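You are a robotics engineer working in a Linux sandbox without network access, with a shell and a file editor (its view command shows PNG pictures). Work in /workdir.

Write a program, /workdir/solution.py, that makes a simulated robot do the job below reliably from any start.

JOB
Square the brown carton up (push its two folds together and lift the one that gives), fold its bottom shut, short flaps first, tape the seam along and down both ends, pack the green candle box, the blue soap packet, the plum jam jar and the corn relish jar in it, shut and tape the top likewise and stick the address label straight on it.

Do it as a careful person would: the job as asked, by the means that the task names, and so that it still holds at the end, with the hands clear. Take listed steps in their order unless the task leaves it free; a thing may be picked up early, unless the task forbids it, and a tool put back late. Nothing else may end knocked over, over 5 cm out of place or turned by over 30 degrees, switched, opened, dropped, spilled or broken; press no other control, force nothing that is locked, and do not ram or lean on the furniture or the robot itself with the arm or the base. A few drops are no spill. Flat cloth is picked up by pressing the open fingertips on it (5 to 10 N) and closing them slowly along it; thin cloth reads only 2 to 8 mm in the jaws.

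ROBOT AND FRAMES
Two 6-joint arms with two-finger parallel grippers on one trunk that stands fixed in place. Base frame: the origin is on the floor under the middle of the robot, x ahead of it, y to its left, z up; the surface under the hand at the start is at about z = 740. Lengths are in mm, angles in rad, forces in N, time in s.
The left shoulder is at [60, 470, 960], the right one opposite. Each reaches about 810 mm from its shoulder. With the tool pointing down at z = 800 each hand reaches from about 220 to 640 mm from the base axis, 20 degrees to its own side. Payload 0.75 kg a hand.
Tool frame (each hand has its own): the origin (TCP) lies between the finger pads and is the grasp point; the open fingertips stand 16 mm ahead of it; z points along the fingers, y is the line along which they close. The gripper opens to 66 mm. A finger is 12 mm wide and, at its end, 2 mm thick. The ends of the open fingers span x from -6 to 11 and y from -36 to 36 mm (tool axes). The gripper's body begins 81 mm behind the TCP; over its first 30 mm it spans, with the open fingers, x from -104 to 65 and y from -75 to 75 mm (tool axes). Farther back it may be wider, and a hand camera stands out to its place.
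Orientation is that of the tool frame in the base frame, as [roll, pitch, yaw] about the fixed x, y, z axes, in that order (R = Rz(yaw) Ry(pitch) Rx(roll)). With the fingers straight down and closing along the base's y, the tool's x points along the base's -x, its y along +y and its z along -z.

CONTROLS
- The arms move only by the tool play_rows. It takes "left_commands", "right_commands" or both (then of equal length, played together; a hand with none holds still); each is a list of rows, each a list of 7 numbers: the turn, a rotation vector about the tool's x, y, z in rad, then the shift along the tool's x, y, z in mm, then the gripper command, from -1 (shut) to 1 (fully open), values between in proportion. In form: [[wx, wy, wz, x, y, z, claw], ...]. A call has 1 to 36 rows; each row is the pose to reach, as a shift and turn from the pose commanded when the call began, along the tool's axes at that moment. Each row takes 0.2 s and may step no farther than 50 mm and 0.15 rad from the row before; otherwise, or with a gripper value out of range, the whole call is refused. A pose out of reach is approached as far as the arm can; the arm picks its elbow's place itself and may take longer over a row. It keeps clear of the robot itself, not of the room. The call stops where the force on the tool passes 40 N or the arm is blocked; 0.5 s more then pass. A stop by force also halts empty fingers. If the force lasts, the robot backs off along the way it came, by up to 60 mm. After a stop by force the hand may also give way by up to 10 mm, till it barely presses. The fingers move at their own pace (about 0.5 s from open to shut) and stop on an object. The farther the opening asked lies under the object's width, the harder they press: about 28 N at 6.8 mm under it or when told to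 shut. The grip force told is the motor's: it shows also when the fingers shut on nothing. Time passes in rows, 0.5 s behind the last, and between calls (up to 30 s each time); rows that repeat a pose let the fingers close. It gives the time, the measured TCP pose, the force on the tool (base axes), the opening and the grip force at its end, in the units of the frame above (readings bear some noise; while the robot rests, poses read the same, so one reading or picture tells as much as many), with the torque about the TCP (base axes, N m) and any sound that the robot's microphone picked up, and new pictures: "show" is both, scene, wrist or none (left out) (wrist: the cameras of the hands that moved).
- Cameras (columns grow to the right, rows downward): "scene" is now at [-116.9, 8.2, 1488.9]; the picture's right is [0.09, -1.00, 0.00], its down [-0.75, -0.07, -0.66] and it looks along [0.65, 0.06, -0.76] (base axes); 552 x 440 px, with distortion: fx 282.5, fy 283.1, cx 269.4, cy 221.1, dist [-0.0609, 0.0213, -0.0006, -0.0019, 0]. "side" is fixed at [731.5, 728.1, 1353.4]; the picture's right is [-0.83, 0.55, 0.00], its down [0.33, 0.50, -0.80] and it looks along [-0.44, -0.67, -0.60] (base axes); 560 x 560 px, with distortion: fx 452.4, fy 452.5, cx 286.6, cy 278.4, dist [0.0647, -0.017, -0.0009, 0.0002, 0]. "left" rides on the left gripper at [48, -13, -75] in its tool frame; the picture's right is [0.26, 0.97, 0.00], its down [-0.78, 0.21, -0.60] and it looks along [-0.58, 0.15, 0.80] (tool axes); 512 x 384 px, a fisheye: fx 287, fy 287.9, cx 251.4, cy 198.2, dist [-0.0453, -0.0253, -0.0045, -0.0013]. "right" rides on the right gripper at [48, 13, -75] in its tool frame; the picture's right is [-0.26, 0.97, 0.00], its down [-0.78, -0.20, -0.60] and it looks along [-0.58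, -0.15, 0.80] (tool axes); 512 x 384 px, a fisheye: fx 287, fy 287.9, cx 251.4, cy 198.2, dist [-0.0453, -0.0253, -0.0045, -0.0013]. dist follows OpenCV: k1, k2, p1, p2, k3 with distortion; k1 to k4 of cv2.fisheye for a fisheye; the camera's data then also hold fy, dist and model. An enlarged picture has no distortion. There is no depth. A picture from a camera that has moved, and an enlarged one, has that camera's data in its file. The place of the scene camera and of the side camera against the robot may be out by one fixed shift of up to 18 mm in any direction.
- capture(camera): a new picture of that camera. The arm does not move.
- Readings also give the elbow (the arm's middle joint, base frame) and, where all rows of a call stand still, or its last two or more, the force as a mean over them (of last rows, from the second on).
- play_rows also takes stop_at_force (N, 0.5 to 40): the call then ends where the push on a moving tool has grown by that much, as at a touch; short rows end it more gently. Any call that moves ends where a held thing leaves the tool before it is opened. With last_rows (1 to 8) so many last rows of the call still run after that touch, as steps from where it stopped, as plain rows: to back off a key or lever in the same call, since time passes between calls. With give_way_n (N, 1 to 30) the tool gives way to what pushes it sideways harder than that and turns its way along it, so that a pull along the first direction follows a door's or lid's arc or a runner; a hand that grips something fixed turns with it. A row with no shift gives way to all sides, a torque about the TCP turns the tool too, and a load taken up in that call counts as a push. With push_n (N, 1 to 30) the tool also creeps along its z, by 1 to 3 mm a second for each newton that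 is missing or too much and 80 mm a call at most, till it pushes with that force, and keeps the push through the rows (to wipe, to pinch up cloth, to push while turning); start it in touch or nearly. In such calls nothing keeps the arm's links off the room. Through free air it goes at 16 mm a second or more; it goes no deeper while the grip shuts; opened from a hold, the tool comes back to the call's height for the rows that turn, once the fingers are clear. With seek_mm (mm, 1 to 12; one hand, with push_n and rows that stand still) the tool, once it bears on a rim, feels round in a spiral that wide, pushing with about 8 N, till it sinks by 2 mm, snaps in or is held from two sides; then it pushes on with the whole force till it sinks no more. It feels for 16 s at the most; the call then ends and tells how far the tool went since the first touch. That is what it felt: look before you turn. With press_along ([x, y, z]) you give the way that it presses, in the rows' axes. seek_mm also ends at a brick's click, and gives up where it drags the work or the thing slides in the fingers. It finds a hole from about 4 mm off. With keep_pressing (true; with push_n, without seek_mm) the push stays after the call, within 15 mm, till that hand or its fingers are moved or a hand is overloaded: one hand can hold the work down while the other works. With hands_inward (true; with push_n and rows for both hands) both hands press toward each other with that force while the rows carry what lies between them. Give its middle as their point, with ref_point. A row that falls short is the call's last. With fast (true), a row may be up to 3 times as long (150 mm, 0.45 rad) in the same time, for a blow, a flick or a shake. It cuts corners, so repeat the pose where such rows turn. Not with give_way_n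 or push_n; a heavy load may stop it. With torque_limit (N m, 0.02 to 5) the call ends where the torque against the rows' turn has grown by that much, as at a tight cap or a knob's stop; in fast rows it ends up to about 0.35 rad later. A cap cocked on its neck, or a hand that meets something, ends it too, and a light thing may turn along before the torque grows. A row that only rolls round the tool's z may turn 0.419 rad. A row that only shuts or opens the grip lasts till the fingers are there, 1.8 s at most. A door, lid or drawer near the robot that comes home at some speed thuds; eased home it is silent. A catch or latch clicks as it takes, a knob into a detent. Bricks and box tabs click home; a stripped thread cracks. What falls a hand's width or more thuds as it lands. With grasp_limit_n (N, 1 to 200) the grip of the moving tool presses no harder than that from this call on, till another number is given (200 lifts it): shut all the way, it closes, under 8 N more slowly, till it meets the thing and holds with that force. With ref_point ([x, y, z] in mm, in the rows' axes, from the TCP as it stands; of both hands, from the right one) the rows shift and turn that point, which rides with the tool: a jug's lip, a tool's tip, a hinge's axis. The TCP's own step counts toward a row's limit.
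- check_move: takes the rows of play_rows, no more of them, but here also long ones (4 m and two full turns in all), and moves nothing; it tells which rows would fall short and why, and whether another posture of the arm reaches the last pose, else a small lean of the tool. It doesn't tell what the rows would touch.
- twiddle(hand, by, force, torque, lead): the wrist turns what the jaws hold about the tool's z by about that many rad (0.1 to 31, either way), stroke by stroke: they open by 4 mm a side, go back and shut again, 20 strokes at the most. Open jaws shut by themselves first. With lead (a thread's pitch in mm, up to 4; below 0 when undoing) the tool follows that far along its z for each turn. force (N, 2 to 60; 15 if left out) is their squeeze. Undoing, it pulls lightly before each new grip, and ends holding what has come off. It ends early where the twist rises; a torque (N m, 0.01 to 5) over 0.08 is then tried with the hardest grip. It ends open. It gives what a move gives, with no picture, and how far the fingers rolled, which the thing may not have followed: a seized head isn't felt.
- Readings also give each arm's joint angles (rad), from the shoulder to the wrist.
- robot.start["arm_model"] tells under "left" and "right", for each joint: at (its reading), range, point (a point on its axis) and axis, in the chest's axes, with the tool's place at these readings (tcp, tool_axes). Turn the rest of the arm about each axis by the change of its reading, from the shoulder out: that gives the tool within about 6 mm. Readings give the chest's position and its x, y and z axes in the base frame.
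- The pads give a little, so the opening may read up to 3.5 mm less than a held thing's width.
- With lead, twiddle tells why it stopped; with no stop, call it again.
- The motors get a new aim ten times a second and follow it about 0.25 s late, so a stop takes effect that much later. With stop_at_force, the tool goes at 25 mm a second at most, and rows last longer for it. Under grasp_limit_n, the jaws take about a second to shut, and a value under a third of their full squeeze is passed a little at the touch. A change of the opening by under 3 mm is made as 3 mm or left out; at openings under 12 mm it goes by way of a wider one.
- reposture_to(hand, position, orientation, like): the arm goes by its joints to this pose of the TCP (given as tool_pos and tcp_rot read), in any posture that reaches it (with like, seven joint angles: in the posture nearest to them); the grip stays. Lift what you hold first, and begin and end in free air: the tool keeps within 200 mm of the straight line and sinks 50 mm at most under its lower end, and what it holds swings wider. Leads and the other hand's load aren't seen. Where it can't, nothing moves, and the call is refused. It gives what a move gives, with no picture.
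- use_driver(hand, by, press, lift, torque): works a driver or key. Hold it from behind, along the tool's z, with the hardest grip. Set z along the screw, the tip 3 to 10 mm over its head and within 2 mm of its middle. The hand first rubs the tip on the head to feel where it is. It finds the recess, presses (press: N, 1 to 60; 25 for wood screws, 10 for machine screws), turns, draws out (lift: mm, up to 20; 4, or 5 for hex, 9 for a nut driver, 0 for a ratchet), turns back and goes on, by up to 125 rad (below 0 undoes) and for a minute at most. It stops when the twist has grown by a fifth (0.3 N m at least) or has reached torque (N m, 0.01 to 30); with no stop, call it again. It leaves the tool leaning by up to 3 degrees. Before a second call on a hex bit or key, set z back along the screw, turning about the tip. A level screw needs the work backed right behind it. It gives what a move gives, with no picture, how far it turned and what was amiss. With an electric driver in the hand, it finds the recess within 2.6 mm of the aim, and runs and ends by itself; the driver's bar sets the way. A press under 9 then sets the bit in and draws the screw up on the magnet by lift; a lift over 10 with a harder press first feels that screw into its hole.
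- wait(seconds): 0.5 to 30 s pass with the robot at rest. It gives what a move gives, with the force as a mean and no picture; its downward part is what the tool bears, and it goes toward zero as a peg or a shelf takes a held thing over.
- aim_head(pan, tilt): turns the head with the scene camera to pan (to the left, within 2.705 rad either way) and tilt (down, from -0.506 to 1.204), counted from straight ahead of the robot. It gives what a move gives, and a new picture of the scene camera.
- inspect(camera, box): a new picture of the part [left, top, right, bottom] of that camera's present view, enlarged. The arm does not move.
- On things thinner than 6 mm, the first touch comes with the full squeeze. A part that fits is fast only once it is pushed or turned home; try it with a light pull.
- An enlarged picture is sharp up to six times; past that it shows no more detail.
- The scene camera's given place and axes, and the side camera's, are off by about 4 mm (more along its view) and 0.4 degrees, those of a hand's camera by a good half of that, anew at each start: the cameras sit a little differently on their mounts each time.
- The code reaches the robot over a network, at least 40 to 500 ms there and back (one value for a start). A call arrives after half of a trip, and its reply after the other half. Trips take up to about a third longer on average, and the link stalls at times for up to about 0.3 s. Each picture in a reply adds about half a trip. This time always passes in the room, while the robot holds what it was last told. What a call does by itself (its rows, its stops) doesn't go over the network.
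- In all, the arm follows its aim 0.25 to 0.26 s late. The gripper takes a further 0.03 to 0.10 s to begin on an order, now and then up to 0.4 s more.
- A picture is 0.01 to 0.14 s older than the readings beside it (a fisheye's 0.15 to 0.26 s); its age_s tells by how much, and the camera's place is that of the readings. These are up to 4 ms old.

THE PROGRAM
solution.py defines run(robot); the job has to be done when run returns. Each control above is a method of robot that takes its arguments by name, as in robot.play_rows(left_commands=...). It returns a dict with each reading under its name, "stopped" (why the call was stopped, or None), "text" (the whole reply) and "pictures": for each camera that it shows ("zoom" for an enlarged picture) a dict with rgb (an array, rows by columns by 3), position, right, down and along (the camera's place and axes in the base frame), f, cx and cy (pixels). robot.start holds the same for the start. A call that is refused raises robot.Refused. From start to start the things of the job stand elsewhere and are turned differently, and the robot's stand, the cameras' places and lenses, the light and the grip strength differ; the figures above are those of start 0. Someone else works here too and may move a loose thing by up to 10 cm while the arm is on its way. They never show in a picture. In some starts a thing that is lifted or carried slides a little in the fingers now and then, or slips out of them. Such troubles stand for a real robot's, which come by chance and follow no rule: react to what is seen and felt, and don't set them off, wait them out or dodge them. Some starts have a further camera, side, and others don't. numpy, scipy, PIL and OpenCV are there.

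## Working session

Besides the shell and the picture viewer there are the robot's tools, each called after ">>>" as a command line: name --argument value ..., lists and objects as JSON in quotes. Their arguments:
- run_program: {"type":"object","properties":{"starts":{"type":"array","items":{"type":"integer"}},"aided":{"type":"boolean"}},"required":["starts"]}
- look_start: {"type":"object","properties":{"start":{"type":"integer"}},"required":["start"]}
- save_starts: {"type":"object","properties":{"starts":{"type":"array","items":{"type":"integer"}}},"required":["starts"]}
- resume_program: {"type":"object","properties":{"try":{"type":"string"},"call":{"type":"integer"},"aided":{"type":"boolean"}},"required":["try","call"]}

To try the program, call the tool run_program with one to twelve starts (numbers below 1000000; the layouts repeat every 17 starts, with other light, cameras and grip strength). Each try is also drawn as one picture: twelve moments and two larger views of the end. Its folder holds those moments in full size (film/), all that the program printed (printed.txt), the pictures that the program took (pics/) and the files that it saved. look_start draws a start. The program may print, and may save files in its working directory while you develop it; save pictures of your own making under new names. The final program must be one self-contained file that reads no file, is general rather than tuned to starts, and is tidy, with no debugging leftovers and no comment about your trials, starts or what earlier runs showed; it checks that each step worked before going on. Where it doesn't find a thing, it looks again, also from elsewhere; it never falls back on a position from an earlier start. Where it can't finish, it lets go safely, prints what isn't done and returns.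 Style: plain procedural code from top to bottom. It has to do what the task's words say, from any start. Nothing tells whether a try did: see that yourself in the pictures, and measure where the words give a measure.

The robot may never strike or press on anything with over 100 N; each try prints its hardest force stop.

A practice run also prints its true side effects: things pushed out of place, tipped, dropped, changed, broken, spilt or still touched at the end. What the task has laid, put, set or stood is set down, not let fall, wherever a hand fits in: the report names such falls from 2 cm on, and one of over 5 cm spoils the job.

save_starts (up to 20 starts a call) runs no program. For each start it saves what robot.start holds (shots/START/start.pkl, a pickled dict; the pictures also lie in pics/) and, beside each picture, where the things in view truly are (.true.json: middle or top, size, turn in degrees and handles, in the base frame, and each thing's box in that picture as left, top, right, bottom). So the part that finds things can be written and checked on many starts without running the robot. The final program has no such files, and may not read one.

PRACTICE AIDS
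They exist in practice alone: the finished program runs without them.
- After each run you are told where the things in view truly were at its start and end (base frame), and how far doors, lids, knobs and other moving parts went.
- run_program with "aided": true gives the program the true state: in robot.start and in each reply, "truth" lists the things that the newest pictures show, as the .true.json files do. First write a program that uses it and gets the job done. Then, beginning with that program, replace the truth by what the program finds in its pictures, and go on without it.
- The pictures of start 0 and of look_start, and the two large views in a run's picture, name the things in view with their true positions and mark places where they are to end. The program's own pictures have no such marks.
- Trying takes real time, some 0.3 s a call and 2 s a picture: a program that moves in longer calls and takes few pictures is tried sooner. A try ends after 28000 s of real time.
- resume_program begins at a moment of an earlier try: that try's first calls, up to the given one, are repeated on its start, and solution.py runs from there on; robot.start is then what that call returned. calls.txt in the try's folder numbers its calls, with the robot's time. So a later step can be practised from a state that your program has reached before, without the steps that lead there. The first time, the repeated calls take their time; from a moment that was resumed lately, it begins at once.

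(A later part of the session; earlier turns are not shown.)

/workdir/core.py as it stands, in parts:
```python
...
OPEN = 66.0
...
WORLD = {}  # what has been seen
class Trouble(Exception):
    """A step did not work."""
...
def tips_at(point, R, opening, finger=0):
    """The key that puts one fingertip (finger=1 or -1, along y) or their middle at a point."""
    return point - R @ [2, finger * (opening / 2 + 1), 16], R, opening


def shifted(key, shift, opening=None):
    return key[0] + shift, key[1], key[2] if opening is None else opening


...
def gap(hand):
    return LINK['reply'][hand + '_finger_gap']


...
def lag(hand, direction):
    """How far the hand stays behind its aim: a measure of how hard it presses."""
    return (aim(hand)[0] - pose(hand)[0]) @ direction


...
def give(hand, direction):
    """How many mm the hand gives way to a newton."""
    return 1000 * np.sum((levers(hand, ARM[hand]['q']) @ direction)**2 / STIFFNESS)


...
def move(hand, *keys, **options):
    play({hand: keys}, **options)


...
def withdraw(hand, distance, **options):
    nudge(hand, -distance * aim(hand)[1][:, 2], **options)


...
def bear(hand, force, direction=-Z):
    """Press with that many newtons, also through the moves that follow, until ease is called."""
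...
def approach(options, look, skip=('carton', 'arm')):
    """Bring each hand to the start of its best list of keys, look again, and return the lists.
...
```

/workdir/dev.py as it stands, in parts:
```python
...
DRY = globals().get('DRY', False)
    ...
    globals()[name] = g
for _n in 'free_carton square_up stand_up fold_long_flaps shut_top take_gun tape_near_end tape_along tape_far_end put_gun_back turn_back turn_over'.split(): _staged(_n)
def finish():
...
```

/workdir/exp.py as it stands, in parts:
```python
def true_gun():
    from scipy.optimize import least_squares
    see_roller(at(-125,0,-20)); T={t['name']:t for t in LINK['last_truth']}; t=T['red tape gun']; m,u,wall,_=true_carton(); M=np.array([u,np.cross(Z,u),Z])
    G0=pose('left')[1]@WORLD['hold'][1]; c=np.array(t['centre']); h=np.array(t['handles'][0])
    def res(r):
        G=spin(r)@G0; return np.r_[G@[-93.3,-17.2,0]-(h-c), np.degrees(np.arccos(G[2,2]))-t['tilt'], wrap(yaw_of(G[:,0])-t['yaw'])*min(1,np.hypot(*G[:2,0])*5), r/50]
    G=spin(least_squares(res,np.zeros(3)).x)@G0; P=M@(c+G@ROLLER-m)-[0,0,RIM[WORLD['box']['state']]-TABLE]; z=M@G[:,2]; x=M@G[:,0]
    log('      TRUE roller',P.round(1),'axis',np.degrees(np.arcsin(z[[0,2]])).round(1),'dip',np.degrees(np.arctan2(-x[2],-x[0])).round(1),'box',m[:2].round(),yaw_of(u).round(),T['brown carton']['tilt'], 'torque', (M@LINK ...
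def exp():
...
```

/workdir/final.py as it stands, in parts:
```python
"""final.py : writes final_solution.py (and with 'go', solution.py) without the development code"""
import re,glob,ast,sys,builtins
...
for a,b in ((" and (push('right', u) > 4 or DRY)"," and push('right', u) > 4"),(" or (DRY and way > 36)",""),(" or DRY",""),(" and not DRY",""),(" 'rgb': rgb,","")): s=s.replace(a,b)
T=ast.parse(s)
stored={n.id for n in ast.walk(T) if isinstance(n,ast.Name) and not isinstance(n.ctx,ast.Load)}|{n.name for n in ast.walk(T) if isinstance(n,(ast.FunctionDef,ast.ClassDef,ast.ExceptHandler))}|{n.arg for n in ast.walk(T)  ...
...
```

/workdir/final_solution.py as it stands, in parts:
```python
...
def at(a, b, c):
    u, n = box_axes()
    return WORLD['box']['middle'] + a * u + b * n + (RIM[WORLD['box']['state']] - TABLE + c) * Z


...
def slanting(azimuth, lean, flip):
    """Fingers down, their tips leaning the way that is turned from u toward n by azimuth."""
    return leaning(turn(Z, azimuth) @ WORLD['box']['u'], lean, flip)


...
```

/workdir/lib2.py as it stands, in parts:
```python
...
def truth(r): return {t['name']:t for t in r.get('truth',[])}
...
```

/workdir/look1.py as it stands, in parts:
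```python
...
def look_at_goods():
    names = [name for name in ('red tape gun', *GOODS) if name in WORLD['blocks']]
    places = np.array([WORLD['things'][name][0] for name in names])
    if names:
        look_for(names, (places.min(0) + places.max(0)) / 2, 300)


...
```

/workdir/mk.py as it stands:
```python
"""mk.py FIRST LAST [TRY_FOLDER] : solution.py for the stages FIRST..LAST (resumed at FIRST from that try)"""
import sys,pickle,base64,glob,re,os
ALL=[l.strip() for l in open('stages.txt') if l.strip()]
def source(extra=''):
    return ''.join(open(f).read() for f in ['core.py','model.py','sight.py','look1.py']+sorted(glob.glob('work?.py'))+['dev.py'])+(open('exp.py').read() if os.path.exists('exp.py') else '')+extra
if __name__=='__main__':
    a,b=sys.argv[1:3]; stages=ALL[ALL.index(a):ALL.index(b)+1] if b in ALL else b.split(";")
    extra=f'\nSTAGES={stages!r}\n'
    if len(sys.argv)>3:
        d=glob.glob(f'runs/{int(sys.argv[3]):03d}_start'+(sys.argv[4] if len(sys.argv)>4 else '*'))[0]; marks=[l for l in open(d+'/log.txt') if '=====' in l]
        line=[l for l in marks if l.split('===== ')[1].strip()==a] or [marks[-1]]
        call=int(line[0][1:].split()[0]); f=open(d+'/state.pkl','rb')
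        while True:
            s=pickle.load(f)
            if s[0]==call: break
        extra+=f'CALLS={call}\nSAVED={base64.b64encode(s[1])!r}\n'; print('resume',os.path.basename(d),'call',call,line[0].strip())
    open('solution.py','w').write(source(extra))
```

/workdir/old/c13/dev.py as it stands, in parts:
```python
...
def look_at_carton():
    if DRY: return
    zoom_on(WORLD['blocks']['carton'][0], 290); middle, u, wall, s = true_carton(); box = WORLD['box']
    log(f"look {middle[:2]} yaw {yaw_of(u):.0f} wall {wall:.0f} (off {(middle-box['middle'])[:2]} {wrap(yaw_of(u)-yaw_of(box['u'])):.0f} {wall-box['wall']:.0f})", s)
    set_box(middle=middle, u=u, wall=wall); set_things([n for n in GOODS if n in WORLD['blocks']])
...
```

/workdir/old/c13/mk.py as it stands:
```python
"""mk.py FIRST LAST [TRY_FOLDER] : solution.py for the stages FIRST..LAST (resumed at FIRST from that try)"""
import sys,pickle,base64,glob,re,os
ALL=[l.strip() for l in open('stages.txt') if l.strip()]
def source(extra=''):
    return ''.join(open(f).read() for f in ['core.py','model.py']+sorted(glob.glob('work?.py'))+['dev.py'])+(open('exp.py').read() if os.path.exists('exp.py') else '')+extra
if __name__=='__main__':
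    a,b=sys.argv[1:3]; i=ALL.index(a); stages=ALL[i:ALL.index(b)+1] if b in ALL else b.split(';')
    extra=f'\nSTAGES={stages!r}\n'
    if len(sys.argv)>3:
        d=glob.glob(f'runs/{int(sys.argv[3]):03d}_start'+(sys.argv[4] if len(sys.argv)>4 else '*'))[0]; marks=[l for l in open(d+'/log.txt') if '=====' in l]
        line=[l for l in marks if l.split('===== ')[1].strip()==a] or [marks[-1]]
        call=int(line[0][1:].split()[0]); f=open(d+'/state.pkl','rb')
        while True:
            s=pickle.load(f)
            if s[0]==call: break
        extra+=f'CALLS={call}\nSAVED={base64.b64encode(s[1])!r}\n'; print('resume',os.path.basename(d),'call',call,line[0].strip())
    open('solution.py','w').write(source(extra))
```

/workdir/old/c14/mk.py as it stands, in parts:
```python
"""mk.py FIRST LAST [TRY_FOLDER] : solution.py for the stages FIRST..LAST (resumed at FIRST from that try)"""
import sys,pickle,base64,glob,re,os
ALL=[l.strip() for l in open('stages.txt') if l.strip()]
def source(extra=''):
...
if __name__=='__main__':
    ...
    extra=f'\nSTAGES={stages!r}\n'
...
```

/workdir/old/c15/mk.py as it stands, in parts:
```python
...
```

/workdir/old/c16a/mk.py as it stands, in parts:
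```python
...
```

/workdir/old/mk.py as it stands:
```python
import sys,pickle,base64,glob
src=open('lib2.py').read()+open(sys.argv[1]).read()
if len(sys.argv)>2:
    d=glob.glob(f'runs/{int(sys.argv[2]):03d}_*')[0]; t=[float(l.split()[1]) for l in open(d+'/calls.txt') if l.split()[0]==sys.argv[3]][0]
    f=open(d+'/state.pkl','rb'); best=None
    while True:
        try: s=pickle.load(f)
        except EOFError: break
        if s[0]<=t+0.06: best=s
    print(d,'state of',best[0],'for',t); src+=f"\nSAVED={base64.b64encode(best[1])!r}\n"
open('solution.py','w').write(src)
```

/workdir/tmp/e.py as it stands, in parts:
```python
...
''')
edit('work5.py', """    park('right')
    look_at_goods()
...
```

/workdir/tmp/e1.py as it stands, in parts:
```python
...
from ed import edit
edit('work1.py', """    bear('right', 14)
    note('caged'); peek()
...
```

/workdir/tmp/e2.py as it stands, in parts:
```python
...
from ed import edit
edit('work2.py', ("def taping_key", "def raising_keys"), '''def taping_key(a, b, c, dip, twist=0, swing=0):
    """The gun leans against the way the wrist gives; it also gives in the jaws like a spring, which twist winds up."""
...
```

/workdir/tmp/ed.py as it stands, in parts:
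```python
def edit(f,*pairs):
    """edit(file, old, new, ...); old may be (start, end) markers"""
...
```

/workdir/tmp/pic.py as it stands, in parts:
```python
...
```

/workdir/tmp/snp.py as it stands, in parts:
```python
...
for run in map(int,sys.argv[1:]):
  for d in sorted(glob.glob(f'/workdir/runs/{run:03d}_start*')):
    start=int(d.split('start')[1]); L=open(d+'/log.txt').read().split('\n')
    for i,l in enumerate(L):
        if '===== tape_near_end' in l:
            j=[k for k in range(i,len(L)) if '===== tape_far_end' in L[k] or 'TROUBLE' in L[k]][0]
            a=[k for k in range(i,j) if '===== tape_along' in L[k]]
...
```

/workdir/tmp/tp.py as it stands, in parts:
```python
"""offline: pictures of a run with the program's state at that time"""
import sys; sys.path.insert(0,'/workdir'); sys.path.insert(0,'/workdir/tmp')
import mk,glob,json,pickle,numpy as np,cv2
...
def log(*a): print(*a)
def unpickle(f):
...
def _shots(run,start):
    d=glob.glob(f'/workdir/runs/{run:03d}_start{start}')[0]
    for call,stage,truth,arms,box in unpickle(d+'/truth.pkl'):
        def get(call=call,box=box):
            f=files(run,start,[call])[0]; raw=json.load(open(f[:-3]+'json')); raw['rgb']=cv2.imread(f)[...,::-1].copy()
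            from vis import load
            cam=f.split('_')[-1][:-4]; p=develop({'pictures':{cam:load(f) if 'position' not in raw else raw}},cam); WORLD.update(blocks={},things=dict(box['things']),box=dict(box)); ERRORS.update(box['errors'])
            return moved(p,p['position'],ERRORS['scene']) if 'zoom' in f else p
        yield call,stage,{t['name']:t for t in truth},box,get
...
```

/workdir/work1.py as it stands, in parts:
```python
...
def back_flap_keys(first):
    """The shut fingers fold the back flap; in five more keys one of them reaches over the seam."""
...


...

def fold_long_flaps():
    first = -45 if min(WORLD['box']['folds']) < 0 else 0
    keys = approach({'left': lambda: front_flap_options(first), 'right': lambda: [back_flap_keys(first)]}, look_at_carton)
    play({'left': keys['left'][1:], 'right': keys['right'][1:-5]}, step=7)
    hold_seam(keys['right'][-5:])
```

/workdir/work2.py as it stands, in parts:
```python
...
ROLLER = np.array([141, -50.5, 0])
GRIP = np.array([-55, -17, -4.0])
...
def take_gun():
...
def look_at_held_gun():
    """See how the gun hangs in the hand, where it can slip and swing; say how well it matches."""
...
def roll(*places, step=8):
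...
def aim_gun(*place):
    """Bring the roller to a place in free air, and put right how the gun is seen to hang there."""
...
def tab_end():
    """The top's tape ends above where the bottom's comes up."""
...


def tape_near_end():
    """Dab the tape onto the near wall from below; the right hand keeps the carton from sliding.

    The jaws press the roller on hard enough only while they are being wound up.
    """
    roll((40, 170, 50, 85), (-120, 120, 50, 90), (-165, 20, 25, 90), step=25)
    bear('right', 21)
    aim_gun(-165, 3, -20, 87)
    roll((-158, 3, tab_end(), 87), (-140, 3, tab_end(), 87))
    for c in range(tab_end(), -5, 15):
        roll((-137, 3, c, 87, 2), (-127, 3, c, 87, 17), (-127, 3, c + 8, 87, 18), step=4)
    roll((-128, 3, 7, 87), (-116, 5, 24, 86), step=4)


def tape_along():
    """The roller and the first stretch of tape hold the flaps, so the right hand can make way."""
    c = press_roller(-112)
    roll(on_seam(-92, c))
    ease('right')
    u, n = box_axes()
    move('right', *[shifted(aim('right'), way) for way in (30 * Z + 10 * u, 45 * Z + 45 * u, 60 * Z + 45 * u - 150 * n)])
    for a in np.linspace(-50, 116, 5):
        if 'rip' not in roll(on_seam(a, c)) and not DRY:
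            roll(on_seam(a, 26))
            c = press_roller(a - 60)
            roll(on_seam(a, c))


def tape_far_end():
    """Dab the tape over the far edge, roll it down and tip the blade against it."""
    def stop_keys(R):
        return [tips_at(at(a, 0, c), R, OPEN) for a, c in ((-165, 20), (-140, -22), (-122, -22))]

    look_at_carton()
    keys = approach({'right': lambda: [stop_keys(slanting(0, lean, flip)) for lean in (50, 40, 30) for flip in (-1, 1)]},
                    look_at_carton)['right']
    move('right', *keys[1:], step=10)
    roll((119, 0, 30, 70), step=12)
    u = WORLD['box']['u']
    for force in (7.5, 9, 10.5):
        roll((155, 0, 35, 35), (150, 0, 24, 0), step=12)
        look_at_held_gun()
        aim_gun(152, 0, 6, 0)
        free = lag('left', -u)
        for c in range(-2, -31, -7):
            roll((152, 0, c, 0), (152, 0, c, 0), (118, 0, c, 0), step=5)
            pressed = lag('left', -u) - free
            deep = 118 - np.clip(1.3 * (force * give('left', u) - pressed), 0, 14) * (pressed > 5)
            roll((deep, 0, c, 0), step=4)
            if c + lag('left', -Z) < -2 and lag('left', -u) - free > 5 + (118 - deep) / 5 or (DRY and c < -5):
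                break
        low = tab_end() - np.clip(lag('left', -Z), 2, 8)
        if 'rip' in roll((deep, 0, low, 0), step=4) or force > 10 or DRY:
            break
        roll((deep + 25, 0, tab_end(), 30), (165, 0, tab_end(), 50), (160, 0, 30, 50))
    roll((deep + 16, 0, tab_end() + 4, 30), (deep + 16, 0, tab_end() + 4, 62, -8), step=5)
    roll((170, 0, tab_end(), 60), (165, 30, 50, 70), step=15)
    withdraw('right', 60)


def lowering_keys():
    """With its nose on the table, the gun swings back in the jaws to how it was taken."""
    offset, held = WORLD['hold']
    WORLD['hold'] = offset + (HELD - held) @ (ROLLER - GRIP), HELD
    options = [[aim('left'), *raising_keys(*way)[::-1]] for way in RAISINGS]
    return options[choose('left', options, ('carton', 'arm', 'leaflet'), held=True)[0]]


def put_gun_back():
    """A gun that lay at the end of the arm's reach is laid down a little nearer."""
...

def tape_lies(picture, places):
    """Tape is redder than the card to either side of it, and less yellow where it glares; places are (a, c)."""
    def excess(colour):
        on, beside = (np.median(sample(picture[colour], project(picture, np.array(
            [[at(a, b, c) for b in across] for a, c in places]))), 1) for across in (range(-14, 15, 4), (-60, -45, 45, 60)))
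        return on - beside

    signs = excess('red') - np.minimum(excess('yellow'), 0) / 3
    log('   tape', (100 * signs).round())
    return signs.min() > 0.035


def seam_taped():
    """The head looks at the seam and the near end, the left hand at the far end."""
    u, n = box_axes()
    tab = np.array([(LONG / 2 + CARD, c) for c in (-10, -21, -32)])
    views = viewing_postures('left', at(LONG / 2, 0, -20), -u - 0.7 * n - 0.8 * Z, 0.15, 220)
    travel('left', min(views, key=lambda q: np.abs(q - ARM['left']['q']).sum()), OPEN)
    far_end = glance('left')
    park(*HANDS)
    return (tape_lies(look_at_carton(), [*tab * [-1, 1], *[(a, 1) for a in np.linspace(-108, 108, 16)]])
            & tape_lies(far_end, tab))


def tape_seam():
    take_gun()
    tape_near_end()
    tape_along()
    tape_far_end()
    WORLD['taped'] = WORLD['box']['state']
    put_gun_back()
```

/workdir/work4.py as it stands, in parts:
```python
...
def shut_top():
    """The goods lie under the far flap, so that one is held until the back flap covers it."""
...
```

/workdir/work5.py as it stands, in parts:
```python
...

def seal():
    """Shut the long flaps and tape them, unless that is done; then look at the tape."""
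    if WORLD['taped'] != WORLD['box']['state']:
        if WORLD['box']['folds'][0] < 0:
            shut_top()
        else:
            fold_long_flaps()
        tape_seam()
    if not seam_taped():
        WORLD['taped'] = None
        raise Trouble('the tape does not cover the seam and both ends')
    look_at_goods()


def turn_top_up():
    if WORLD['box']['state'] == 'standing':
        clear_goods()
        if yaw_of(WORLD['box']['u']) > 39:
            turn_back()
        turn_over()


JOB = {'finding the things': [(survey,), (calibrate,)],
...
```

```bash
cd /workdir && cat > tmp/fe.py <<'EOF'
import sys,re; sys.path.insert(0,'/workdir/tmp')
from tp import *
for run in map(int,sys.argv[1:]):
  for d in sorted(glob.glob(f'/workdir/runs/{run:03d}_start*')):
    start=int(d.split('start')[1]); L=open(d+'/log.txt').read().split('\n'); T=list(unpickle(d+'/truth.pkl'))
    for i,l in enumerate(L):
        if '===== tape_far_end' in l:
            c0=int(l[1:].split()[0]); j=[k for k in range(i+1,len(L)) if '=====' in L[k] or 'TROUBLE' in L[k]][0]; c1=int(L[j][1:].split()[0])
            P=[(c,[t for t in tr if t['name']=='brown carton'],b) for c,s,tr,a,b in T if c0<c<=c1+4]; P=[(c,t[0],b) for c,t,b in P if t]
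            u=P[0][2]['u']; n=np.cross(Z,u); R=[m for m in L[i:j] if '  roller' in m and 'held' not in m]
            print(run,start,'up' if '#' in l else 'st',[int(round((np.array(t['centre'])-P[0][1]['centre'])@u)) for c,t,b in P],'n',int((np.array(P[-1][1]['centre'])-P[0][1]['centre'])@n),'dabs',(len(R)-5)//2,re.sub(' +',' ',R[-3].split('roller')[1]) if len(R)>2 else '', [m.split('heard:')[1] if 'heard' in m else '' for m in R[:2]])
EOF
python3 tmp/fe.py 97 94
```

```text
97 51 st [0, 0] n 0 dabs 2  [137. -1. -53.] lag [-19, -7, -4] F [-5, -5, 2] 21.8 heard: rip, rip ['', '']
97 51 up [0, 0] n 0 dabs 3  [140. -6. -40.] lag [-22, -5, -6] F [-7, -3, 0] 21.9 heard: rip ['', '']
97 68 st [0, 0] n 0 dabs 3  [139. -1. -55.] lag [-21, -8, -3] F [-6, -5, 0] 21.8 heard: rip, rip ['', '']
97 68 up [0, 1] n 0 dabs 3  [139. -6. -37.] lag [-22, -5, -4] F [-8, -3, 1] 21.8 heard: rip ['', '']
97 72 st [0, 0, 6, 6, 5] n 1 dabs 2  [139. 1. -55.] lag [-22, -9, -3] F [-6, -4, 1] 21.7 heard: rip, rip ['', '']
97 72 up [0, 0, 3, 3, 4] n 3 dabs 2  [136. -3. -39.] lag [-21, -5, -5] F [-5, -4, 0] 21.7 heard: rip ['', '']
97 74 st [0, 0, 6, 6] n -3 dabs 2  [137. -1. -54.] lag [-20, -8, -3] F [-4, -5, 1] 21.6 heard: rip, rip ['', '']
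97 74 up [0, 0, 5, 5, 5] n 1 dabs 2  [136. -4. -38.] lag [-19, -5, -4] F [-7, -3, -1] 21.6 heard: rip ['', '']
97 75 st [0, 0] n 0 dabs 3  [137. -1. -55.] lag [-19, -7, -6] F [-5, -5, 2] 21.6 heard: rip, rip ['', '']
97 75 up [0, 0] n 0 dabs 2  [138. -4. -38.] lag [-21, -6, -4] F [-7, -3, 0] 21.6 heard: rip ['', '']
97 78 st [0, 0] n 0 dabs 3  [140. 0. -55.] lag [-21, -12, -5] F [-4, -5, 0] 21.9 heard: rip, rip ['', '']
97 78 st [0, 0] n 0 dabs 2  [138. -2. -53.] lag [-20, -8, -5] F [-5, -5, 1] 21.6 heard: rip, rip ['', '']
97 78 st [0, 1] n 0 dabs 3  [143. -1. -52.] lag [-25, -9, -7] F [-8, -4, 1] 21.9 heard: rip, rip ['', '']
97 79 st [0, 1, 46, 46, 47, 47, 46, 46] n -11 dabs 18  [121. -6. -38.] lag [-4, 2, -12] F [1, -4, -8] 24.8  ['', '']
97 80 st [0, 1, 1, 1] n -2 dabs 3  [132. -0. -52.] lag [-19, -9, -3] F [-6, -4, 1] 21.6 heard: rip, rip ['', '']
97 81 st [0, 0] n 0 dabs 2  [135. -2. -52.] lag [-20, -8, -4] F [-6, -4, 1] 21.6 heard: rip, rip ['', '']
97 81 up [0, 0] n 0 dabs 2  [134. -6. -38.] lag [-19, -3, -5] F [-6, -4, 0] 21.6 heard: rip, rip ['', '']
97 83 st [0, 0, 18, 18] n -7 dabs 3  [137. -1. -50.] lag [-20, -8, -5] F [-5, -5, 0] 21.6 heard: rip, rip ['', '']
97 83 up [0, 0, 10, 10] n 5 dabs 2  [142. -8. -36.] lag [-24, -4, -7] F [-7, -5, 0] 21.6 heard: rip ['', '']
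97 84 st [0, 0, 7, 7] n 4 dabs 2  [136. -3. -56.] lag [-18, -6, -3] F [-6, -4, 1] 21.8 heard: rip, rip ['', '']
97 84 up [0, 0, 1, 1] n 0 dabs 2  [128. -7. -23.] lag [-14, -2, -10] F [-5, -2, -3] 23.0 heard: rip ['', '']
97 84 up [0, 0, 2, 2, 2] n 0 dabs 2  [138. -5. -38.] lag [-21, -6, -5] F [-5, -3, 0] 21.8 heard: rip ['', '']
94 51 st [0, -2] n 0 dabs 3  [137. -1. -55.] lag [-20, -9, -1] F [-6, -4, 0] 22.1 heard: rip, rip ['', '']
94 52 st [0, 0, 7] n -2 dabs 3  [139. -1. -51.] lag [-22, -9, -5] F [-6, -4, 1] 21.8 heard: rip, rip ['', '']
94 52 up [0, 0, 8] n 4 dabs 2  [139. -5. -42.] lag [-21, -5, -5] F [-8, -4, 0] 21.8 heard: rip, rip ['', '']
94 53 st [0, 0] n 0 dabs 4  [138. -1. -53.] lag [-20, -9, -6] F [-4, -5, 0] 21.8 heard: rip, rip ['', '']
94 53 up [0, 0] n 0 dabs 2  [133. -6. -38.] lag [-17, -2, -4] F [-3, -5, 0] 21.8 heard: rip, rip ['', '']
94 54 st [0, -1, 1, 1, 0] n 1 dabs 2  [136. -0. -51.] lag [-18, -8, -5] F [-8, -4, 1] 21.8 heard: rip, rip ['', '']
94 54 up [0, 0, 6, 6] n 4 dabs 2  [136. -6. -38.] lag [-19, -3, -5] F [-6, -4, 0] 21.8 heard: rip ['', '']
94 56 st [0, 0] n 0 dabs 2  [134. -3. -55.] lag [-17, -6, -2] F [-7, -5, -1] 21.8 heard: rip, rip ['', '']
94 56 up [0, 0] n 0 dabs 3  [139. -9. -42.] lag [-22, -2, -3] F [-7, -4, -1] 21.8 heard: rip, rip ['', '']
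94 57 st [0, 0, 5] n 2 dabs 2  [140. -1. -52.] lag [-23, -9, -4] F [-6, -5, 1] 21.6 heard: rip, rip ['', '']
94 57 up [0, 0] n 0 dabs 3  [136. -6. -38.] lag [-22, -5, -5] F [-6, -4, 0] 21.6 heard: rip ['', '']
94 59 st [0, 0, 0, 0, -1] n -3 dabs 3  [139. -2. -55.] lag [-21, -8, -5] F [-5, -5, 0] 21.6 heard: rip, rip ['', '']
94 59 up [0, 1, 3, 3, 3] n 1 dabs 2  [137. -5. -39.] lag [-20, -5, -5] F [-7, -4, 2] 21.6 heard: rip, rip ['', '']
94 60 st [0, 0, 4, 4, 2] n 8 dabs 3  [132. 0. -57.] lag [-19, -9, -5] F [-4, -5, 0] 21.8 heard: rip, rip ['', '']
94 60 up [0, 0, 0, 0, 0] n 0 dabs 2  [135. -6. -42.] lag [-21, -3, -4] F [-5, -5, 0] 21.6 heard: rip, rip ['', '']
94 61 st [0, -2, 1, 1, 1] n 3 dabs 3  [139. 1. -54.] lag [-21, -8, -7] F [-6, -5, 0] 21.6 heard: rip, rip ['', '']
94 61 up [0, 0, 4, 4] n 1 dabs 2  [139. -6. -37.] lag [-21, -3, -6] F [-6, -4, -1] 21.6 heard: rip ['', '']
94 65 st [0, 0] n 0 dabs 2  [138. -1. -50.] lag [-20, -8, -5] F [-7, -5, 1] 21.7 heard: rip, rip ['', '']
94 65 up [0, 0] n 0 dabs 2  [142. -6. -38.] lag [-23, -6, -7] F [-7, -3, -1] 21.7 heard: rip, rip ['', '']
94 66 st [0, 0] n 0 dabs 2  [138. 2. -52.] lag [-21, -10, -3] F [-4, -4, 1] 21.6 heard: rip, rip ['', '']
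94 66 up [0, 0] n 0 dabs 2  [139. -5. -38.] lag [-20, -5, -6] F [-7, -4, 0] 21.6 heard: rip ['', '']
```

```bash
cd /workdir && mv exp.py tmp/exp_true_gun.py && cat > tmp/e3.py <<'EOF'
import sys; sys.path.insert(0,'tmp')
from ed import edit
edit('work2.py', ("def tape_near_end", "def tape_along"), '''def bring_gun():
    """Take the gun to the near end; where it slides in the jaws on the way, it is laid down and taken anew."""
    way = [(40, 170, 50, 85), (-120, 120, 50, 90), (-165, 20, 25, 90)]
    for allowed in (19, 22, 25, np.inf):
        take_gun()
        roll(*way, step=25)
        aim_gun(*on_near_wall(-165, -20))
        offset, held = WORLD['hold']
        if np.linalg.norm((offset - held @ (ROLLER - GRIP))[::2]) < allowed:
            return
        roll(*way[::-1], step=25)
        put_gun_back()


def on_near_wall(a, c, twist=0):
    return a, 5, c, 87, twist, 7


def tape_near_end():
    """Start the tape low on the near wall; the right hand keeps the carton from sliding.

    The roller presses until it begins to pry the jaws open and the tape is heard to rip off the roll.
    """
    bear('right', 21)
    for pry in (0.7, 1.5, 2.5):
        roll(on_near_wall(-158, tab_end()), on_near_wall(-143, tab_end()))
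        free, heard = gap('left'), ''
        for twist in range(3, 25, 3):
            heard += roll(on_near_wall(-127, tab_end(), twist), step=4)
            if gap('left') > free + pry or (DRY and twist > 8):
                break
        if 'rip' in heard and 'rip' in roll(on_near_wall(-127, -12, twist), step=4) or DRY:
            break
        roll(on_near_wall(-150, -20))
        aim_gun(*on_near_wall(-165, -20))
    roll(on_near_wall(-127, -5, twist), on_near_wall(-128, 7), (-116, 5, 24, 86), step=4)


''',
("def tape_far_end", "def lowering_keys"), '''def tape_far_end():
    """Dab the tape over the far edge, roll it down and tip the blade against it; the right hand backs the carton."""
    def stop_keys(R):
        return [tips_at(at(a, 0, c), R, OPEN) for a, c in ((-165, 20), (-140, -22), (-122, -22))]

    look_at_carton()
    keys = approach({'right': lambda: [stop_keys(slanting(0, lean, flip)) for lean in (50, 40, 30) for flip in (-1, 1)]},
                    look_at_carton)['right']
    roll((119, 0, 30, 70), step=12)
    for force in (7.5, 9, 10.5):
        roll((155, 0, 35, 35), (150, 0, 24, 0), step=12)
        look_at_carton()
        u = WORLD['box']['u']
        move('right', *stop_keys(keys[0][1])[1:], step=10)
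        look_at_held_gun()
        roll((152, 0, 22, 0))
        aim_gun(152, 0, 6, 0)
        free = lag('left', -u)
        for c in range(-2, -31, -7):
            roll((152, 0, c, 0), (152, 0, c, 0), (118, 0, c, 0), step=5)
            pressed = lag('left', -u) - free
            deep = 118 - np.clip(1.3 * (force * give('left', u) - pressed), 0, 14) * (pressed > 5)
            roll((deep, 0, c, 0), step=4)
            if c + lag('left', -Z) < -7 and lag('left', -u) - free > 5 + (118 - deep) / 5 or (DRY and c < -5):
                break
        heard = roll((deep, 0, tab_end() - np.clip(lag('left', -Z), 2, 8), 0), step=4)
        if 'rip' in heard and lag('left', -Z) < 9.5 or force > 10 or DRY:
            break
        roll((deep + 25, 0, tab_end(), 30), (165, 0, tab_end(), 50), (160, 0, 30, 50))
    roll((deep + 16, 0, tab_end() + 4, 30), (deep + 16, 0, tab_end() + 4, 62, -8), step=5)
    roll((170, 0, tab_end(), 60), (165, 30, 50, 70), step=15)
    withdraw('right', 60)


''',
("def tape_seam", None), '''def tape_seam():
    bring_gun()
    tape_near_end()
    tape_along()
    WORLD['taped'] = WORLD['box']['state']
    tape_far_end()
    put_gun_back()
''')
edit('work1.py', "def fold_long_flaps():", '''def hold_taped_seam():
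    keys = approach({'right': lambda: [[shifted(back_flap_keys(0)[-1], up * Z) for up in (60, 0)]]}, look_at_carton)
    move('right', keys['right'][1], step=10)
    bear('right', 9)


def fold_long_flaps():''')
edit('work5.py', ("def seal", "def turn_top_up"), '''def seal():
    """Shut the long flaps and tape them, unless that is done; tape over what is left bare."""
    if WORLD['taped'] != WORLD['box']['state']:
        if WORLD['box']['folds'][0] < 0:
            shut_top()
        else:
            fold_long_flaps()
        tape_seam()
    for passes in range(3):
        bare = bare_places()
        if not bare.any():
            return look_at_goods()
        if bare.mean() > 0.6:
            WORLD['taped'] = None
        if passes == 2 or not WORLD['taped']:
            raise Trouble('the tape does not cover the seam and both ends')
        look_at_goods()
        hold_taped_seam()
        tape_seam()


''')
edit('work2.py', "def tape_lies(picture, places):", "def is_bare(picture, places):", "    return signs.min() > 0.035", "    return signs < 0.035",
 "def seam_taped():", "def bare_places():",
 ("    return (tape_lies(look_at", "def tape_seam"), '''    return np.r_[is_bare(look_at_carton(), [*tab * [-1, 1], *[(a, 1) for a in np.linspace(-108, 108, 16)]]),
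                 is_bare(far_end, tab)]


''')
edit('dev.py', "shut_top take_gun tape_near_end", "shut_top bring_gun take_gun tape_near_end")
edit('final.py', "T=ast.parse(s)", "s=re.sub(r' or \\(DRY and [^)]*\\)','',s)\nT=ast.parse(s)")
EOF
python3 tmp/e3.py; cat dry.py
```

```text
"""Kinematics-only stand-in: dry.py [-v] START... (all stages)"""
import sys,pickle,json,glob,time,numpy as np
from scipy.spatial.transform import Rotation as Rot
import core as K, mk
class Fake:
    class Refused(Exception): pass
    def __init__(s,n):
        s.start=pickle.load(open(f'shots/{n}/start.pkl','rb')); T={}
        for f in glob.glob(f'shots/{n}/pics/*.true.json'):
            for t in json.load(open(f))['things']: T[t['name']]=t
        if 'red tape gun' not in T:
            c,y={4:((480,370),-82),9:((640,330),-82),13:((610,450),-82),14:((560,390),-60),16:((570,470),-82)}[n]
            T['red tape gun']={'name':'red tape gun','centre':[*c,769],'size':[307,125,58],'yaw':y}
        s.start['truth']=list(T.values()); s.r=dict(s.start); s.calls=0; s.pics=0
        s.cmd={h:(np.array(s.r[h+'_tool_pos']),Rot.from_euler('xyz',s.r[h+'_tcp_rot']).as_matrix()) for h in K.HANDS}
        s.q={h:np.delete(np.array(s.r[h+'_joint angles']),2) for h in K.HANDS}; s.qc={h:s.q[h].copy() for h in K.HANDS}
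    def out(s,dt=0.1):
        s.calls+=1; s.r=dict(s.r); s.r['time']=round(s.r['time']+dt,1); s.r['stopped']=None; s.r['text']=''; return s.r
    def play_rows(s,**kw):
        r=s.out(0)
        for h in K.HANDS:
            rows=kw.get(h+'_commands')
            if not rows: continue
            assert len(rows)<=36
            p0,R0=s.cmd[h]
            for row in rows:
                p=p0+R0@row[3:6]; R=R0@Rot.from_rotvec(row[:3]).as_matrix(); q=K.inverse(h,p,R,s.qc[h])
                if q is None: print('DRY: out of reach',s.M['LINK']['stage'],h,p); continue
                if np.abs(q-s.qc[h]).max()>0.7: print('DRY: jump',s.M['LINK']['stage'],h,p,(q-s.qc[h]).round(2).tolist())
                s.qc[h]=q; w,sag=K.softness(q); s.q[h]=np.clip(s.q[h],q+sag-w,q+sag+w)
            s.cmd[h]=(p,R); pm,Rm=K.forward(h,s.q[h])
            r[h+'_tool_pos']=pm.tolist(); r[h+'_tcp_rot']=Rot.from_matrix(Rm).as_euler('xyz').tolist()
            r[h+'_joint angles']=np.insert(s.q[h],2,0).tolist(); r[h+'_finger_gap']=max(33*(1+rows[-1][6]),s.width(h)); n=len(rows)
        r['time']=round(r['time']+0.2*n+0.6,1)
        return r
    def width(s,h): return s.M['LINK'].get('dry width') if h=='left' and s.M['LINK'].get('dry width') else 2.5
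    def wait(s,seconds): return s.out(seconds)
    def capture(s,camera): return s.out()
    def inspect(s,camera,box): return s.out()
    def aim_head(s,pan,tilt): return s.out()
LEAF=[[f+96,e-210,0] for f,e in zip([640,670,660,670,545,572,560,590,730,730,680,620,610,740,700,570,690],[220,230,170,130,170,230,90,160,130,110,50,170,240,160,120,150,230])]
def one(n):
    import io,contextlib
    buf=io.StringIO()
    with contextlib.redirect_stdout(buf):
        t=time.time(); R=Fake(n); M={'DRY':True,'VERBOSE':'-v' in sys.argv,'TRUE_LEAFLET':'-l' in sys.argv}; exec(compile(mk.source(f'\nSTAGES={mk.ALL!r}\n'),'sol','exec'),M); R.M=M
        def feel(ds,reach,**kw): M['play']({h:[M['shifted'](M['aim'](h),(18 if h=='right' and len(ds)>1 else 10)*d)] for h,d in ds.items()}); return True
        def survey():
            W=M['WORLD']; W.update(blocks={},things={}); M['park'](*K.HANDS); T={t['name']:t for t in R.start['truth']}; t=T['brown carton']; u=-K.heading(t['yaw'])
            M['set_box'](state='lying',middle=np.array(t['centre'])-85*u,u=u,wall=2.2,folds=[0]*4)
            for k in (*M['GOODS'],'red tape gun','address label'): M['set_thing'](k,[*T[k]['centre'][:2],T[k]['yaw']])
            M['set_thing']('leaflet',LEAF[n]); M['choose_station']()
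        for k in ('calibrate','look_at_carton','look_at','look_at_goods','look_from_hand','look_at_held_gun','likeliest','check_label','glance'): M[k]=lambda *a,**k:None
        M['tape_lies']=M['look_at_held_gun']=lambda *a:True
        M['label_slip']=lambda *k:(np.zeros(3),0)
        def grip(name,options,width,*a,g=M['grip']): M['LINK']['dry width']=width; return g(name,options,width,*a)
        def let_go(o,g=M['let_go']): M['LINK']['dry width']=0; return g(o)
        def attempt(step,*a): M['WORLD']['doubts']=[]; return step(*a)
        M.update(grip=grip,let_go=let_go,attempt=attempt)
        M['survey']=survey; exec(open('dry_more.py').read(),M)
        M['feel']=feel; M['squeeze']=lambda:12; M['press_folds']=lambda f:None; M['span']=lambda c=iter(range(0,-1000,-10)):next(c); M['bear']=lambda *a:None; M['run'](R)
    return f"--- {n}: {R.calls} calls {R.r['time']} s, cpu {time.time()-t:.0f} "+' '.join(f'{k}({v})' for k,v in M['LINK'].get('warn',{}).items() if v)+"\n"+buf.getvalue()
if __name__=='__main__':
    from multiprocessing import Pool
    starts=[int(a) for a in sys.argv[1:] if a[0]!='-'] or range(17)
    with Pool(2) as P:
        for s in P.imap(one,starts): print(s,end='')
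```

```bash
cd /workdir && sed -i "s/M\['tape_lies'\]=M\['look_at_held_gun'\]=lambda \*a:True/M['look_at_held_gun']=lambda *a:True; M['is_bare']=lambda *a:np.zeros(1,bool)/" dry.py && export OMP_NUM_THREADS=1 && python3 dry.py 2>&1 | cut -c1-260
```

```text
--- 0: 306 calls 782.8 s, cpu 9 lay_label:l(arm=-12)
   option: drag [30.4  0.   0. ]
   option: yaw 36
   option (0, 24)
   option: yaw 42
--- 1: 308 calls 791.0 s, cpu 9 lay_label:l(arm=-12)
   option: slide blue soap packet [410. 298.] [429. 328.] 7.0 [3, 26]
   option: yaw 34
   option (0, 24)
   option: yaw 42
--- 2: 313 calls 826.4 s, cpu 8 lay_label:l(arm=-12)
   option: slide blue soap packet [468. 209.] [347. 434.] 85.0 [-9, 139]
   option: yaw 34
   option (0, 24)
   option: yaw 42
--- 3: 316 calls 816.8 s, cpu 9 lay_label:l(arm=-12)
   option: slide corn relish jar [305. 205.] [365. 445.] 85.0 [-25, 114]
   option: slide blue soap packet [410. 198.] [311. 258.] 7.0 [-36, 35]
   option: yaw 34
   option (0, 24)
   option: yaw 42
--- 4: 323 calls 828.4 s, cpu 9 pack,'green candle box':l8(jam=-3) pack,'blue soap packet':l7(stand=-18) lay_label:l(arm=-12)
   option: drag [26.6 36.3  0. ]
   option: slide blue soap packet [314. 245.] [240. 470.] 85.0 [2, 127]
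   option: yaw 38
   option (0, 24)
   option: yaw 42
--- 5: 323 calls 809.8 s, cpu 9 lay_label:l(arm=-12)
   option: drag [35.5  0.   0. ]
   option: drag [-0.  31.3  0. ]
   option: yaw 42
   option (0, 24)
   option: yaw 48
--- 6: 320 calls 824.0 s, cpu 10 pack,'green candle box':l8(relish=-3) lay_label:l(arm=-13)
   option: slide corn relish jar [242. 206.] [347. 476.] 85.0 [-10, 159]
   option: slide blue soap packet [327. 176.] [358. 296.] 7.0 [-6, 31]
   option: drag [59.5  0.   0. ]
   option: yaw 34
   option (0, 24)
   option: yaw 42
--- 7: 300 calls 776.8 s, cpu 9 lay_label:l(arm=-12)
   option: yaw 34
   option (0, 24)
   option: yaw 42
--- 8: 310 calls 827.4 s, cpu 8 lay_label:l(arm=-14)
   option: slide corn relish jar [398. 206.] [412. 401.] 85.0 [2, 130]
   option: yaw 34
   option (0, 24)
   option: yaw 42
--- 9: 316 calls 823.2 s, cpu 9 lay_label:l(arm=-12)
   option: slide corn relish jar [360. 135.] [360. 420.] 85.0 [-39, 119]
   option: slide blue soap packet [472. 110.] [525. 230.] 7.0 [-68, 32]
   option: yaw 34
   option (0, 24)
   option: yaw 42
--- 10: 327 calls 833.0 s, cpu 9 open_carton:r(feeder=-17) pack,'corn relish jar':l5(carton=-12) lay_label:l(arm=-12)
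   option: slide green candle box [422. 253.] [430. 283.] 7.0 [3, 27]
   option: slide corn relish jar [340. 148.] [370. 208.] 7.0 [-12, 14]
   option: drag [ 2.8 53.2 -0. ]
   option: drag [ 1.6 30.2 -0. ]
   option: yaw 34
   option (0, 24)
   option: yaw 42
--- 11: 319 calls 825.0 s, cpu 10 open_carton:r(feeder=-17) pack,'green candle box':l8(jam=-5) lay_label:l(arm=-13)
   option: slide corn relish jar [273. 312.] [273. 537.] 85.0 [1, 158]
   option: drag [38.5 49.9  0. ]
   option: drag [-5.9 33.5  0. ]
   option: yaw 34
   option (0, 24)
   option: yaw 42
--- 12: 314 calls 809.6 s, cpu 9 lay_label:l(arm=-12)
   option: yaw 40
   option (25, 24)
   option: yaw 46
--- 13: 306 calls 804.4 s, cpu 9 lay_label:l(arm=-12)
   option: yaw 34
   option (25, 24)
   option: yaw 42
--- 14: 316 calls 820.2 s, cpu 10 pack,'green candle box':l8(jam=-6) lay_label:l(arm=-12)
   option: slide corn relish jar [335. 171.] [453. 276.] 7.0 [-6, 47]
   option: drag [24.5  0.   0. ]
   option: yaw 34
   option (0, 24)
   option: yaw 42
--- 15: 321 calls 819.8 s, cpu 9 lay_label:l(arm=-13)
   option: slide plum jam jar [313. 335.] [394. 380.] 7.0 [2, 47]
   option: slide corn relish jar [274. 252.] [274. 372.] 7.0 [-1, 26]
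   option: drag [23.4 31.8  0. ]
   option: yaw 34
   option (0, 24)
   option: yaw 42
--- 16: 301 calls 775.2 s, cpu 8 turn_over:r(table=-8,feeder=-7) lay_label:l(arm=-12)
   option: yaw 34
   option (50, 24)
   option: yaw 42
```

```bash
cd /workdir && python3 final.py go
```

```text
undefined set()
unused {'run'}
long [850] lines 2281 semicolons []
```

>>> run_program --starts '[85,86]'

```text
start 85: the program ran to its end; ended at 1324 s after 702 calls; force stops 0; side effects: none; picture: runs/101_start85/film.png
truly, at the start (base frame, mm): brown carton middle [330.0, 102.0, 742.0], turned -85.0 degrees; green candle box middle [404.0, 404.0, 760.0], turned -83.0 degrees; brown carton inside top [286.0, 98.0, 828.0], turned -85.0 degrees; blue soap packet middle [418.0, 279.0, 755.0], turned 7.0 degrees; plum jam jar middle [293.0, 464.0, 773.0], turned -162.0 degrees; corn relish jar middle [319.0, 370.0, 773.0], turned -106.0 degrees; address label middle [419.0, -360.0, 815.0], turned -74.0 degrees; brown carton front bottom flap middle [237.0, 94.0, 742.0], turned to 0.0 degrees (shut 90.0, open 0.0); brown carton back bottom flap middle [252.0, -75.0, 752.0], turned to 0.0 degrees (shut 90.0, open 0.0); brown carton back wall middle [345.0, -67.0, 752.0], turned to 178.0 degrees (shut 90.0, open 0.0); brown carton left bottom flap middle [237.0, 129.0, 749.0], turned to 0.0 degrees (shut 90.0, open 0.0); brown carton left wall middle [327.0, 137.0, 749.0], turned to 2.0 degrees (shut 90.0, open 0.0); brown carton front top flap middle [423.0, 111.0, 742.0], turned to 0.0 degrees (shut 90.0, open 0.0); brown carton back top flap middle [439.0, -58.0, 752.0], turned to 0.0 degrees (shut 90.0, open 0.0); brown carton left top flap middle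 [416.0, 146.0, 749.0], turned to 0.0 degrees (shut 90.0, open 0.0); red tape gun middle [596.0, 426.0, 769.0], turned -77.0 degrees
truly, at the end (base frame, mm): brown carton middle [312.0, 66.0, 792.0], turned 41.0 degrees; green candle box middle [432.0, -13.0, 767.0], turned 42.0 degrees; brown carton inside top [369.0, 0.0, 748.0], turned 41.0 degrees; blue soap packet middle [443.0, -17.0, 802.0], turned 42.0 degrees; plum jam jar middle [411.0, 64.0, 781.0], turned 150.0 degrees; corn relish jar middle [355.0, 16.0, 777.0], turned -125.0 degrees; address label middle [395.0, -31.0, 845.0], turned -49.0 degrees; label feeder middle [444.0, -353.0, 777.0], turned -74.0 degrees
truly, parts that move: brown carton front bottom flap turns from 90 (shut) to 0 (open) degrees: 0 at the start, -1.2 to 90.5 on the way, 90 at the end; brown carton back bottom flap turns from 90 (shut) to 0 (open) degrees: 0 at the start, -13.7 to 90.4 on the way, 90 at the end; brown carton back wall turns from 90 (shut) to 0 (open) degrees: 178 at the start, 45 to 178 on the way, 91.5 at the end; brown carton left bottom flap turns from 90 (shut) to 0 (open) degrees: 0 at the start, 0 to 172 on the way, 89.7 at the end; brown carton left wall turns from 90 (shut) to 0 (open) degrees: 2 at the start, 2 to 135 on the way, 88.5 at the end; brown carton front top flap turns from 90 (shut) to 0 (open) degrees: 0 at the start, -84.6 to 90.3 on the way, 90.1 at the end; brown carton back top flap turns from 90 (shut) to 0 (open) degrees: 0 at the start, -81.6 to 90.3 on the way, 90.2 at the end; brown carton left top flap turns from 90 (shut) to 0 (open) degrees: 0 at the start, 0 to 160.7 on the way, 90 at the end
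The carton is packed, taped and labelled.

start 86: the program ran to its end; ended at 1211 s after 586 calls; force stops 0; side effects: none; picture: runs/101_start86/film.png
truly, at the start (base frame, mm): brown carton middle [415.0, 105.0, 742.0], turned -90.0 degrees; green candle box middle [333.0, 484.0, 760.0], turned -99.0 degrees; brown carton inside top [370.0, 105.0, 828.0], turned -90.0 degrees; blue soap packet middle [410.0, 298.0, 755.0], turned -4.0 degrees; plum jam jar middle [335.0, 375.0, 773.0], turned 77.0 degrees; corn relish jar middle [324.0, 295.0, 773.0], turned -175.0 degrees; address label middle [495.0, -300.0, 815.0], turned -90.0 degrees; brown carton back bottom flap middle [321.0, -65.0, 752.0], turned to 0.0 degrees (shut 90.0, open 0.0); brown carton back wall middle [415.0, -65.0, 752.0], turned to 178.0 degrees (shut 90.0, open 0.0); brown carton front bottom flap middle [321.0, 105.0, 742.0], turned to 0.0 degrees (shut 90.0, open 0.0); brown carton left bottom flap middle [325.0, 140.0, 749.0], turned to 0.0 degrees (shut 90.0, open 0.0); brown carton left wall middle [415.0, 140.0, 749.0], turned to 2.0 degrees (shut 90.0, open 0.0); brown carton back top flap middle [509.0, -65.0, 752.0], turned to 0.0 degrees (shut 90.0, open 0.0); brown carton front top flap middle [509.0, 105.0, 742.0], turned to 0.0 degrees (shut 90.0, open 0.0); brown carton left top flap middle [505.0, 140.0, 749.0], turned to 0.0 degrees (shut 90.0, open 0.0); label feeder middle [521.0, -300.0, 777.0], turned -90.0 degrees
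truly, at the end (base frame, mm): brown carton middle [315.0, 60.0, 792.0], turned 42.0 degrees; green candle box middle [434.0, -20.0, 767.0], turned 46.0 degrees; brown carton inside top [373.0, -5.0, 748.0], turned 42.0 degrees; blue soap packet middle [440.0, -23.0, 802.0], turned 37.0 degrees; plum jam jar middle [409.0, 55.0, 781.0], turned 29.0 degrees; corn relish jar middle [353.0, 2.0, 777.0], turned -134.0 degrees; address label middle [403.0, -37.0, 845.0], turned -48.0 degrees; red tape gun middle [546.0, 404.0, 769.0], turned -80.0 degrees
truly, parts that move: brown carton back bottom flap turns from 90 (shut) to 0 (open) degrees: 0 at the start, -14.2 to 90.4 on the way, 90 at the end; brown carton back wall turns from 90 (shut) to 0 (open) degrees: 178 at the start, 45 to 178 on the way, 90 at the end; brown carton front bottom flap turns from 90 (shut) to 0 (open) degrees: 0 at the start, -0.8 to 90.5 on the way, 90 at the end; brown carton left bottom flap turns from 90 (shut) to 0 (open) degrees: 0 at the start, 0 to 172 on the way, 89.7 at the end; brown carton left wall turns from 90 (shut) to 0 (open) degrees: 2 at the start, 2 to 135 on the way, 90 at the end; brown carton back top flap turns from 90 (shut) to 0 (open) degrees: 0 at the start, -79.3 to 90.3 on the way, 90.2 at the end; brown carton front top flap turns from 90 (shut) to 0 (open) degrees: 0 at the start, -84.3 to 90.3 on the way, 90.1 at the end; brown carton left top flap turns from 90 (shut) to 0 (open) degrees: 0 at the start, 0 to 162 on the way, 90 at the end
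The carton is packed, taped and labelled.
```

View /workdir/runs/101_start85/film.png

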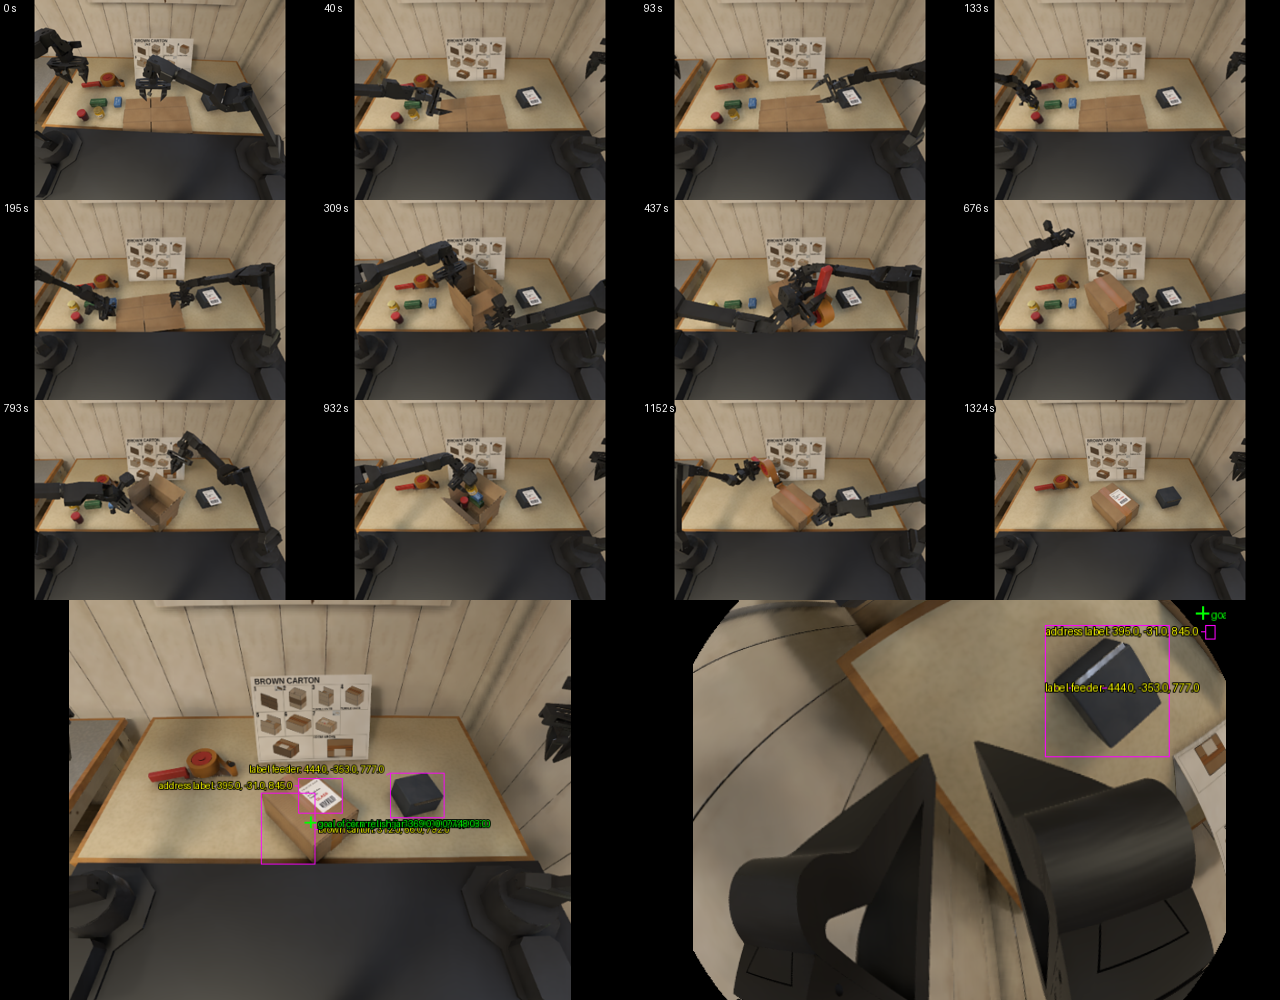

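```bash
cd /workdir; cp solution.py fallback_101.py; ls runs/101_start85 runs/101_start85/film; du -sh runs; df -h /workdir | tail -1
```

```text
runs/101_start85:
calls.txt
film
film.png
pics
printed.txt
solution.py

runs/101_start85/film:
00_0s.png
01_40s.png
02_93s.png
03_133s.png
04_195s.png
05_309s.png
06_437s.png
07_676s.png
08_793s.png
09_932s.png
10_1152s.png
11_1324s.png
2.9G	runs
/dev/vda        252G  4.7G   77G   6% /
```

```bash
cd /workdir && python3 mk.py survey press_label
```

```text
(no output)
```

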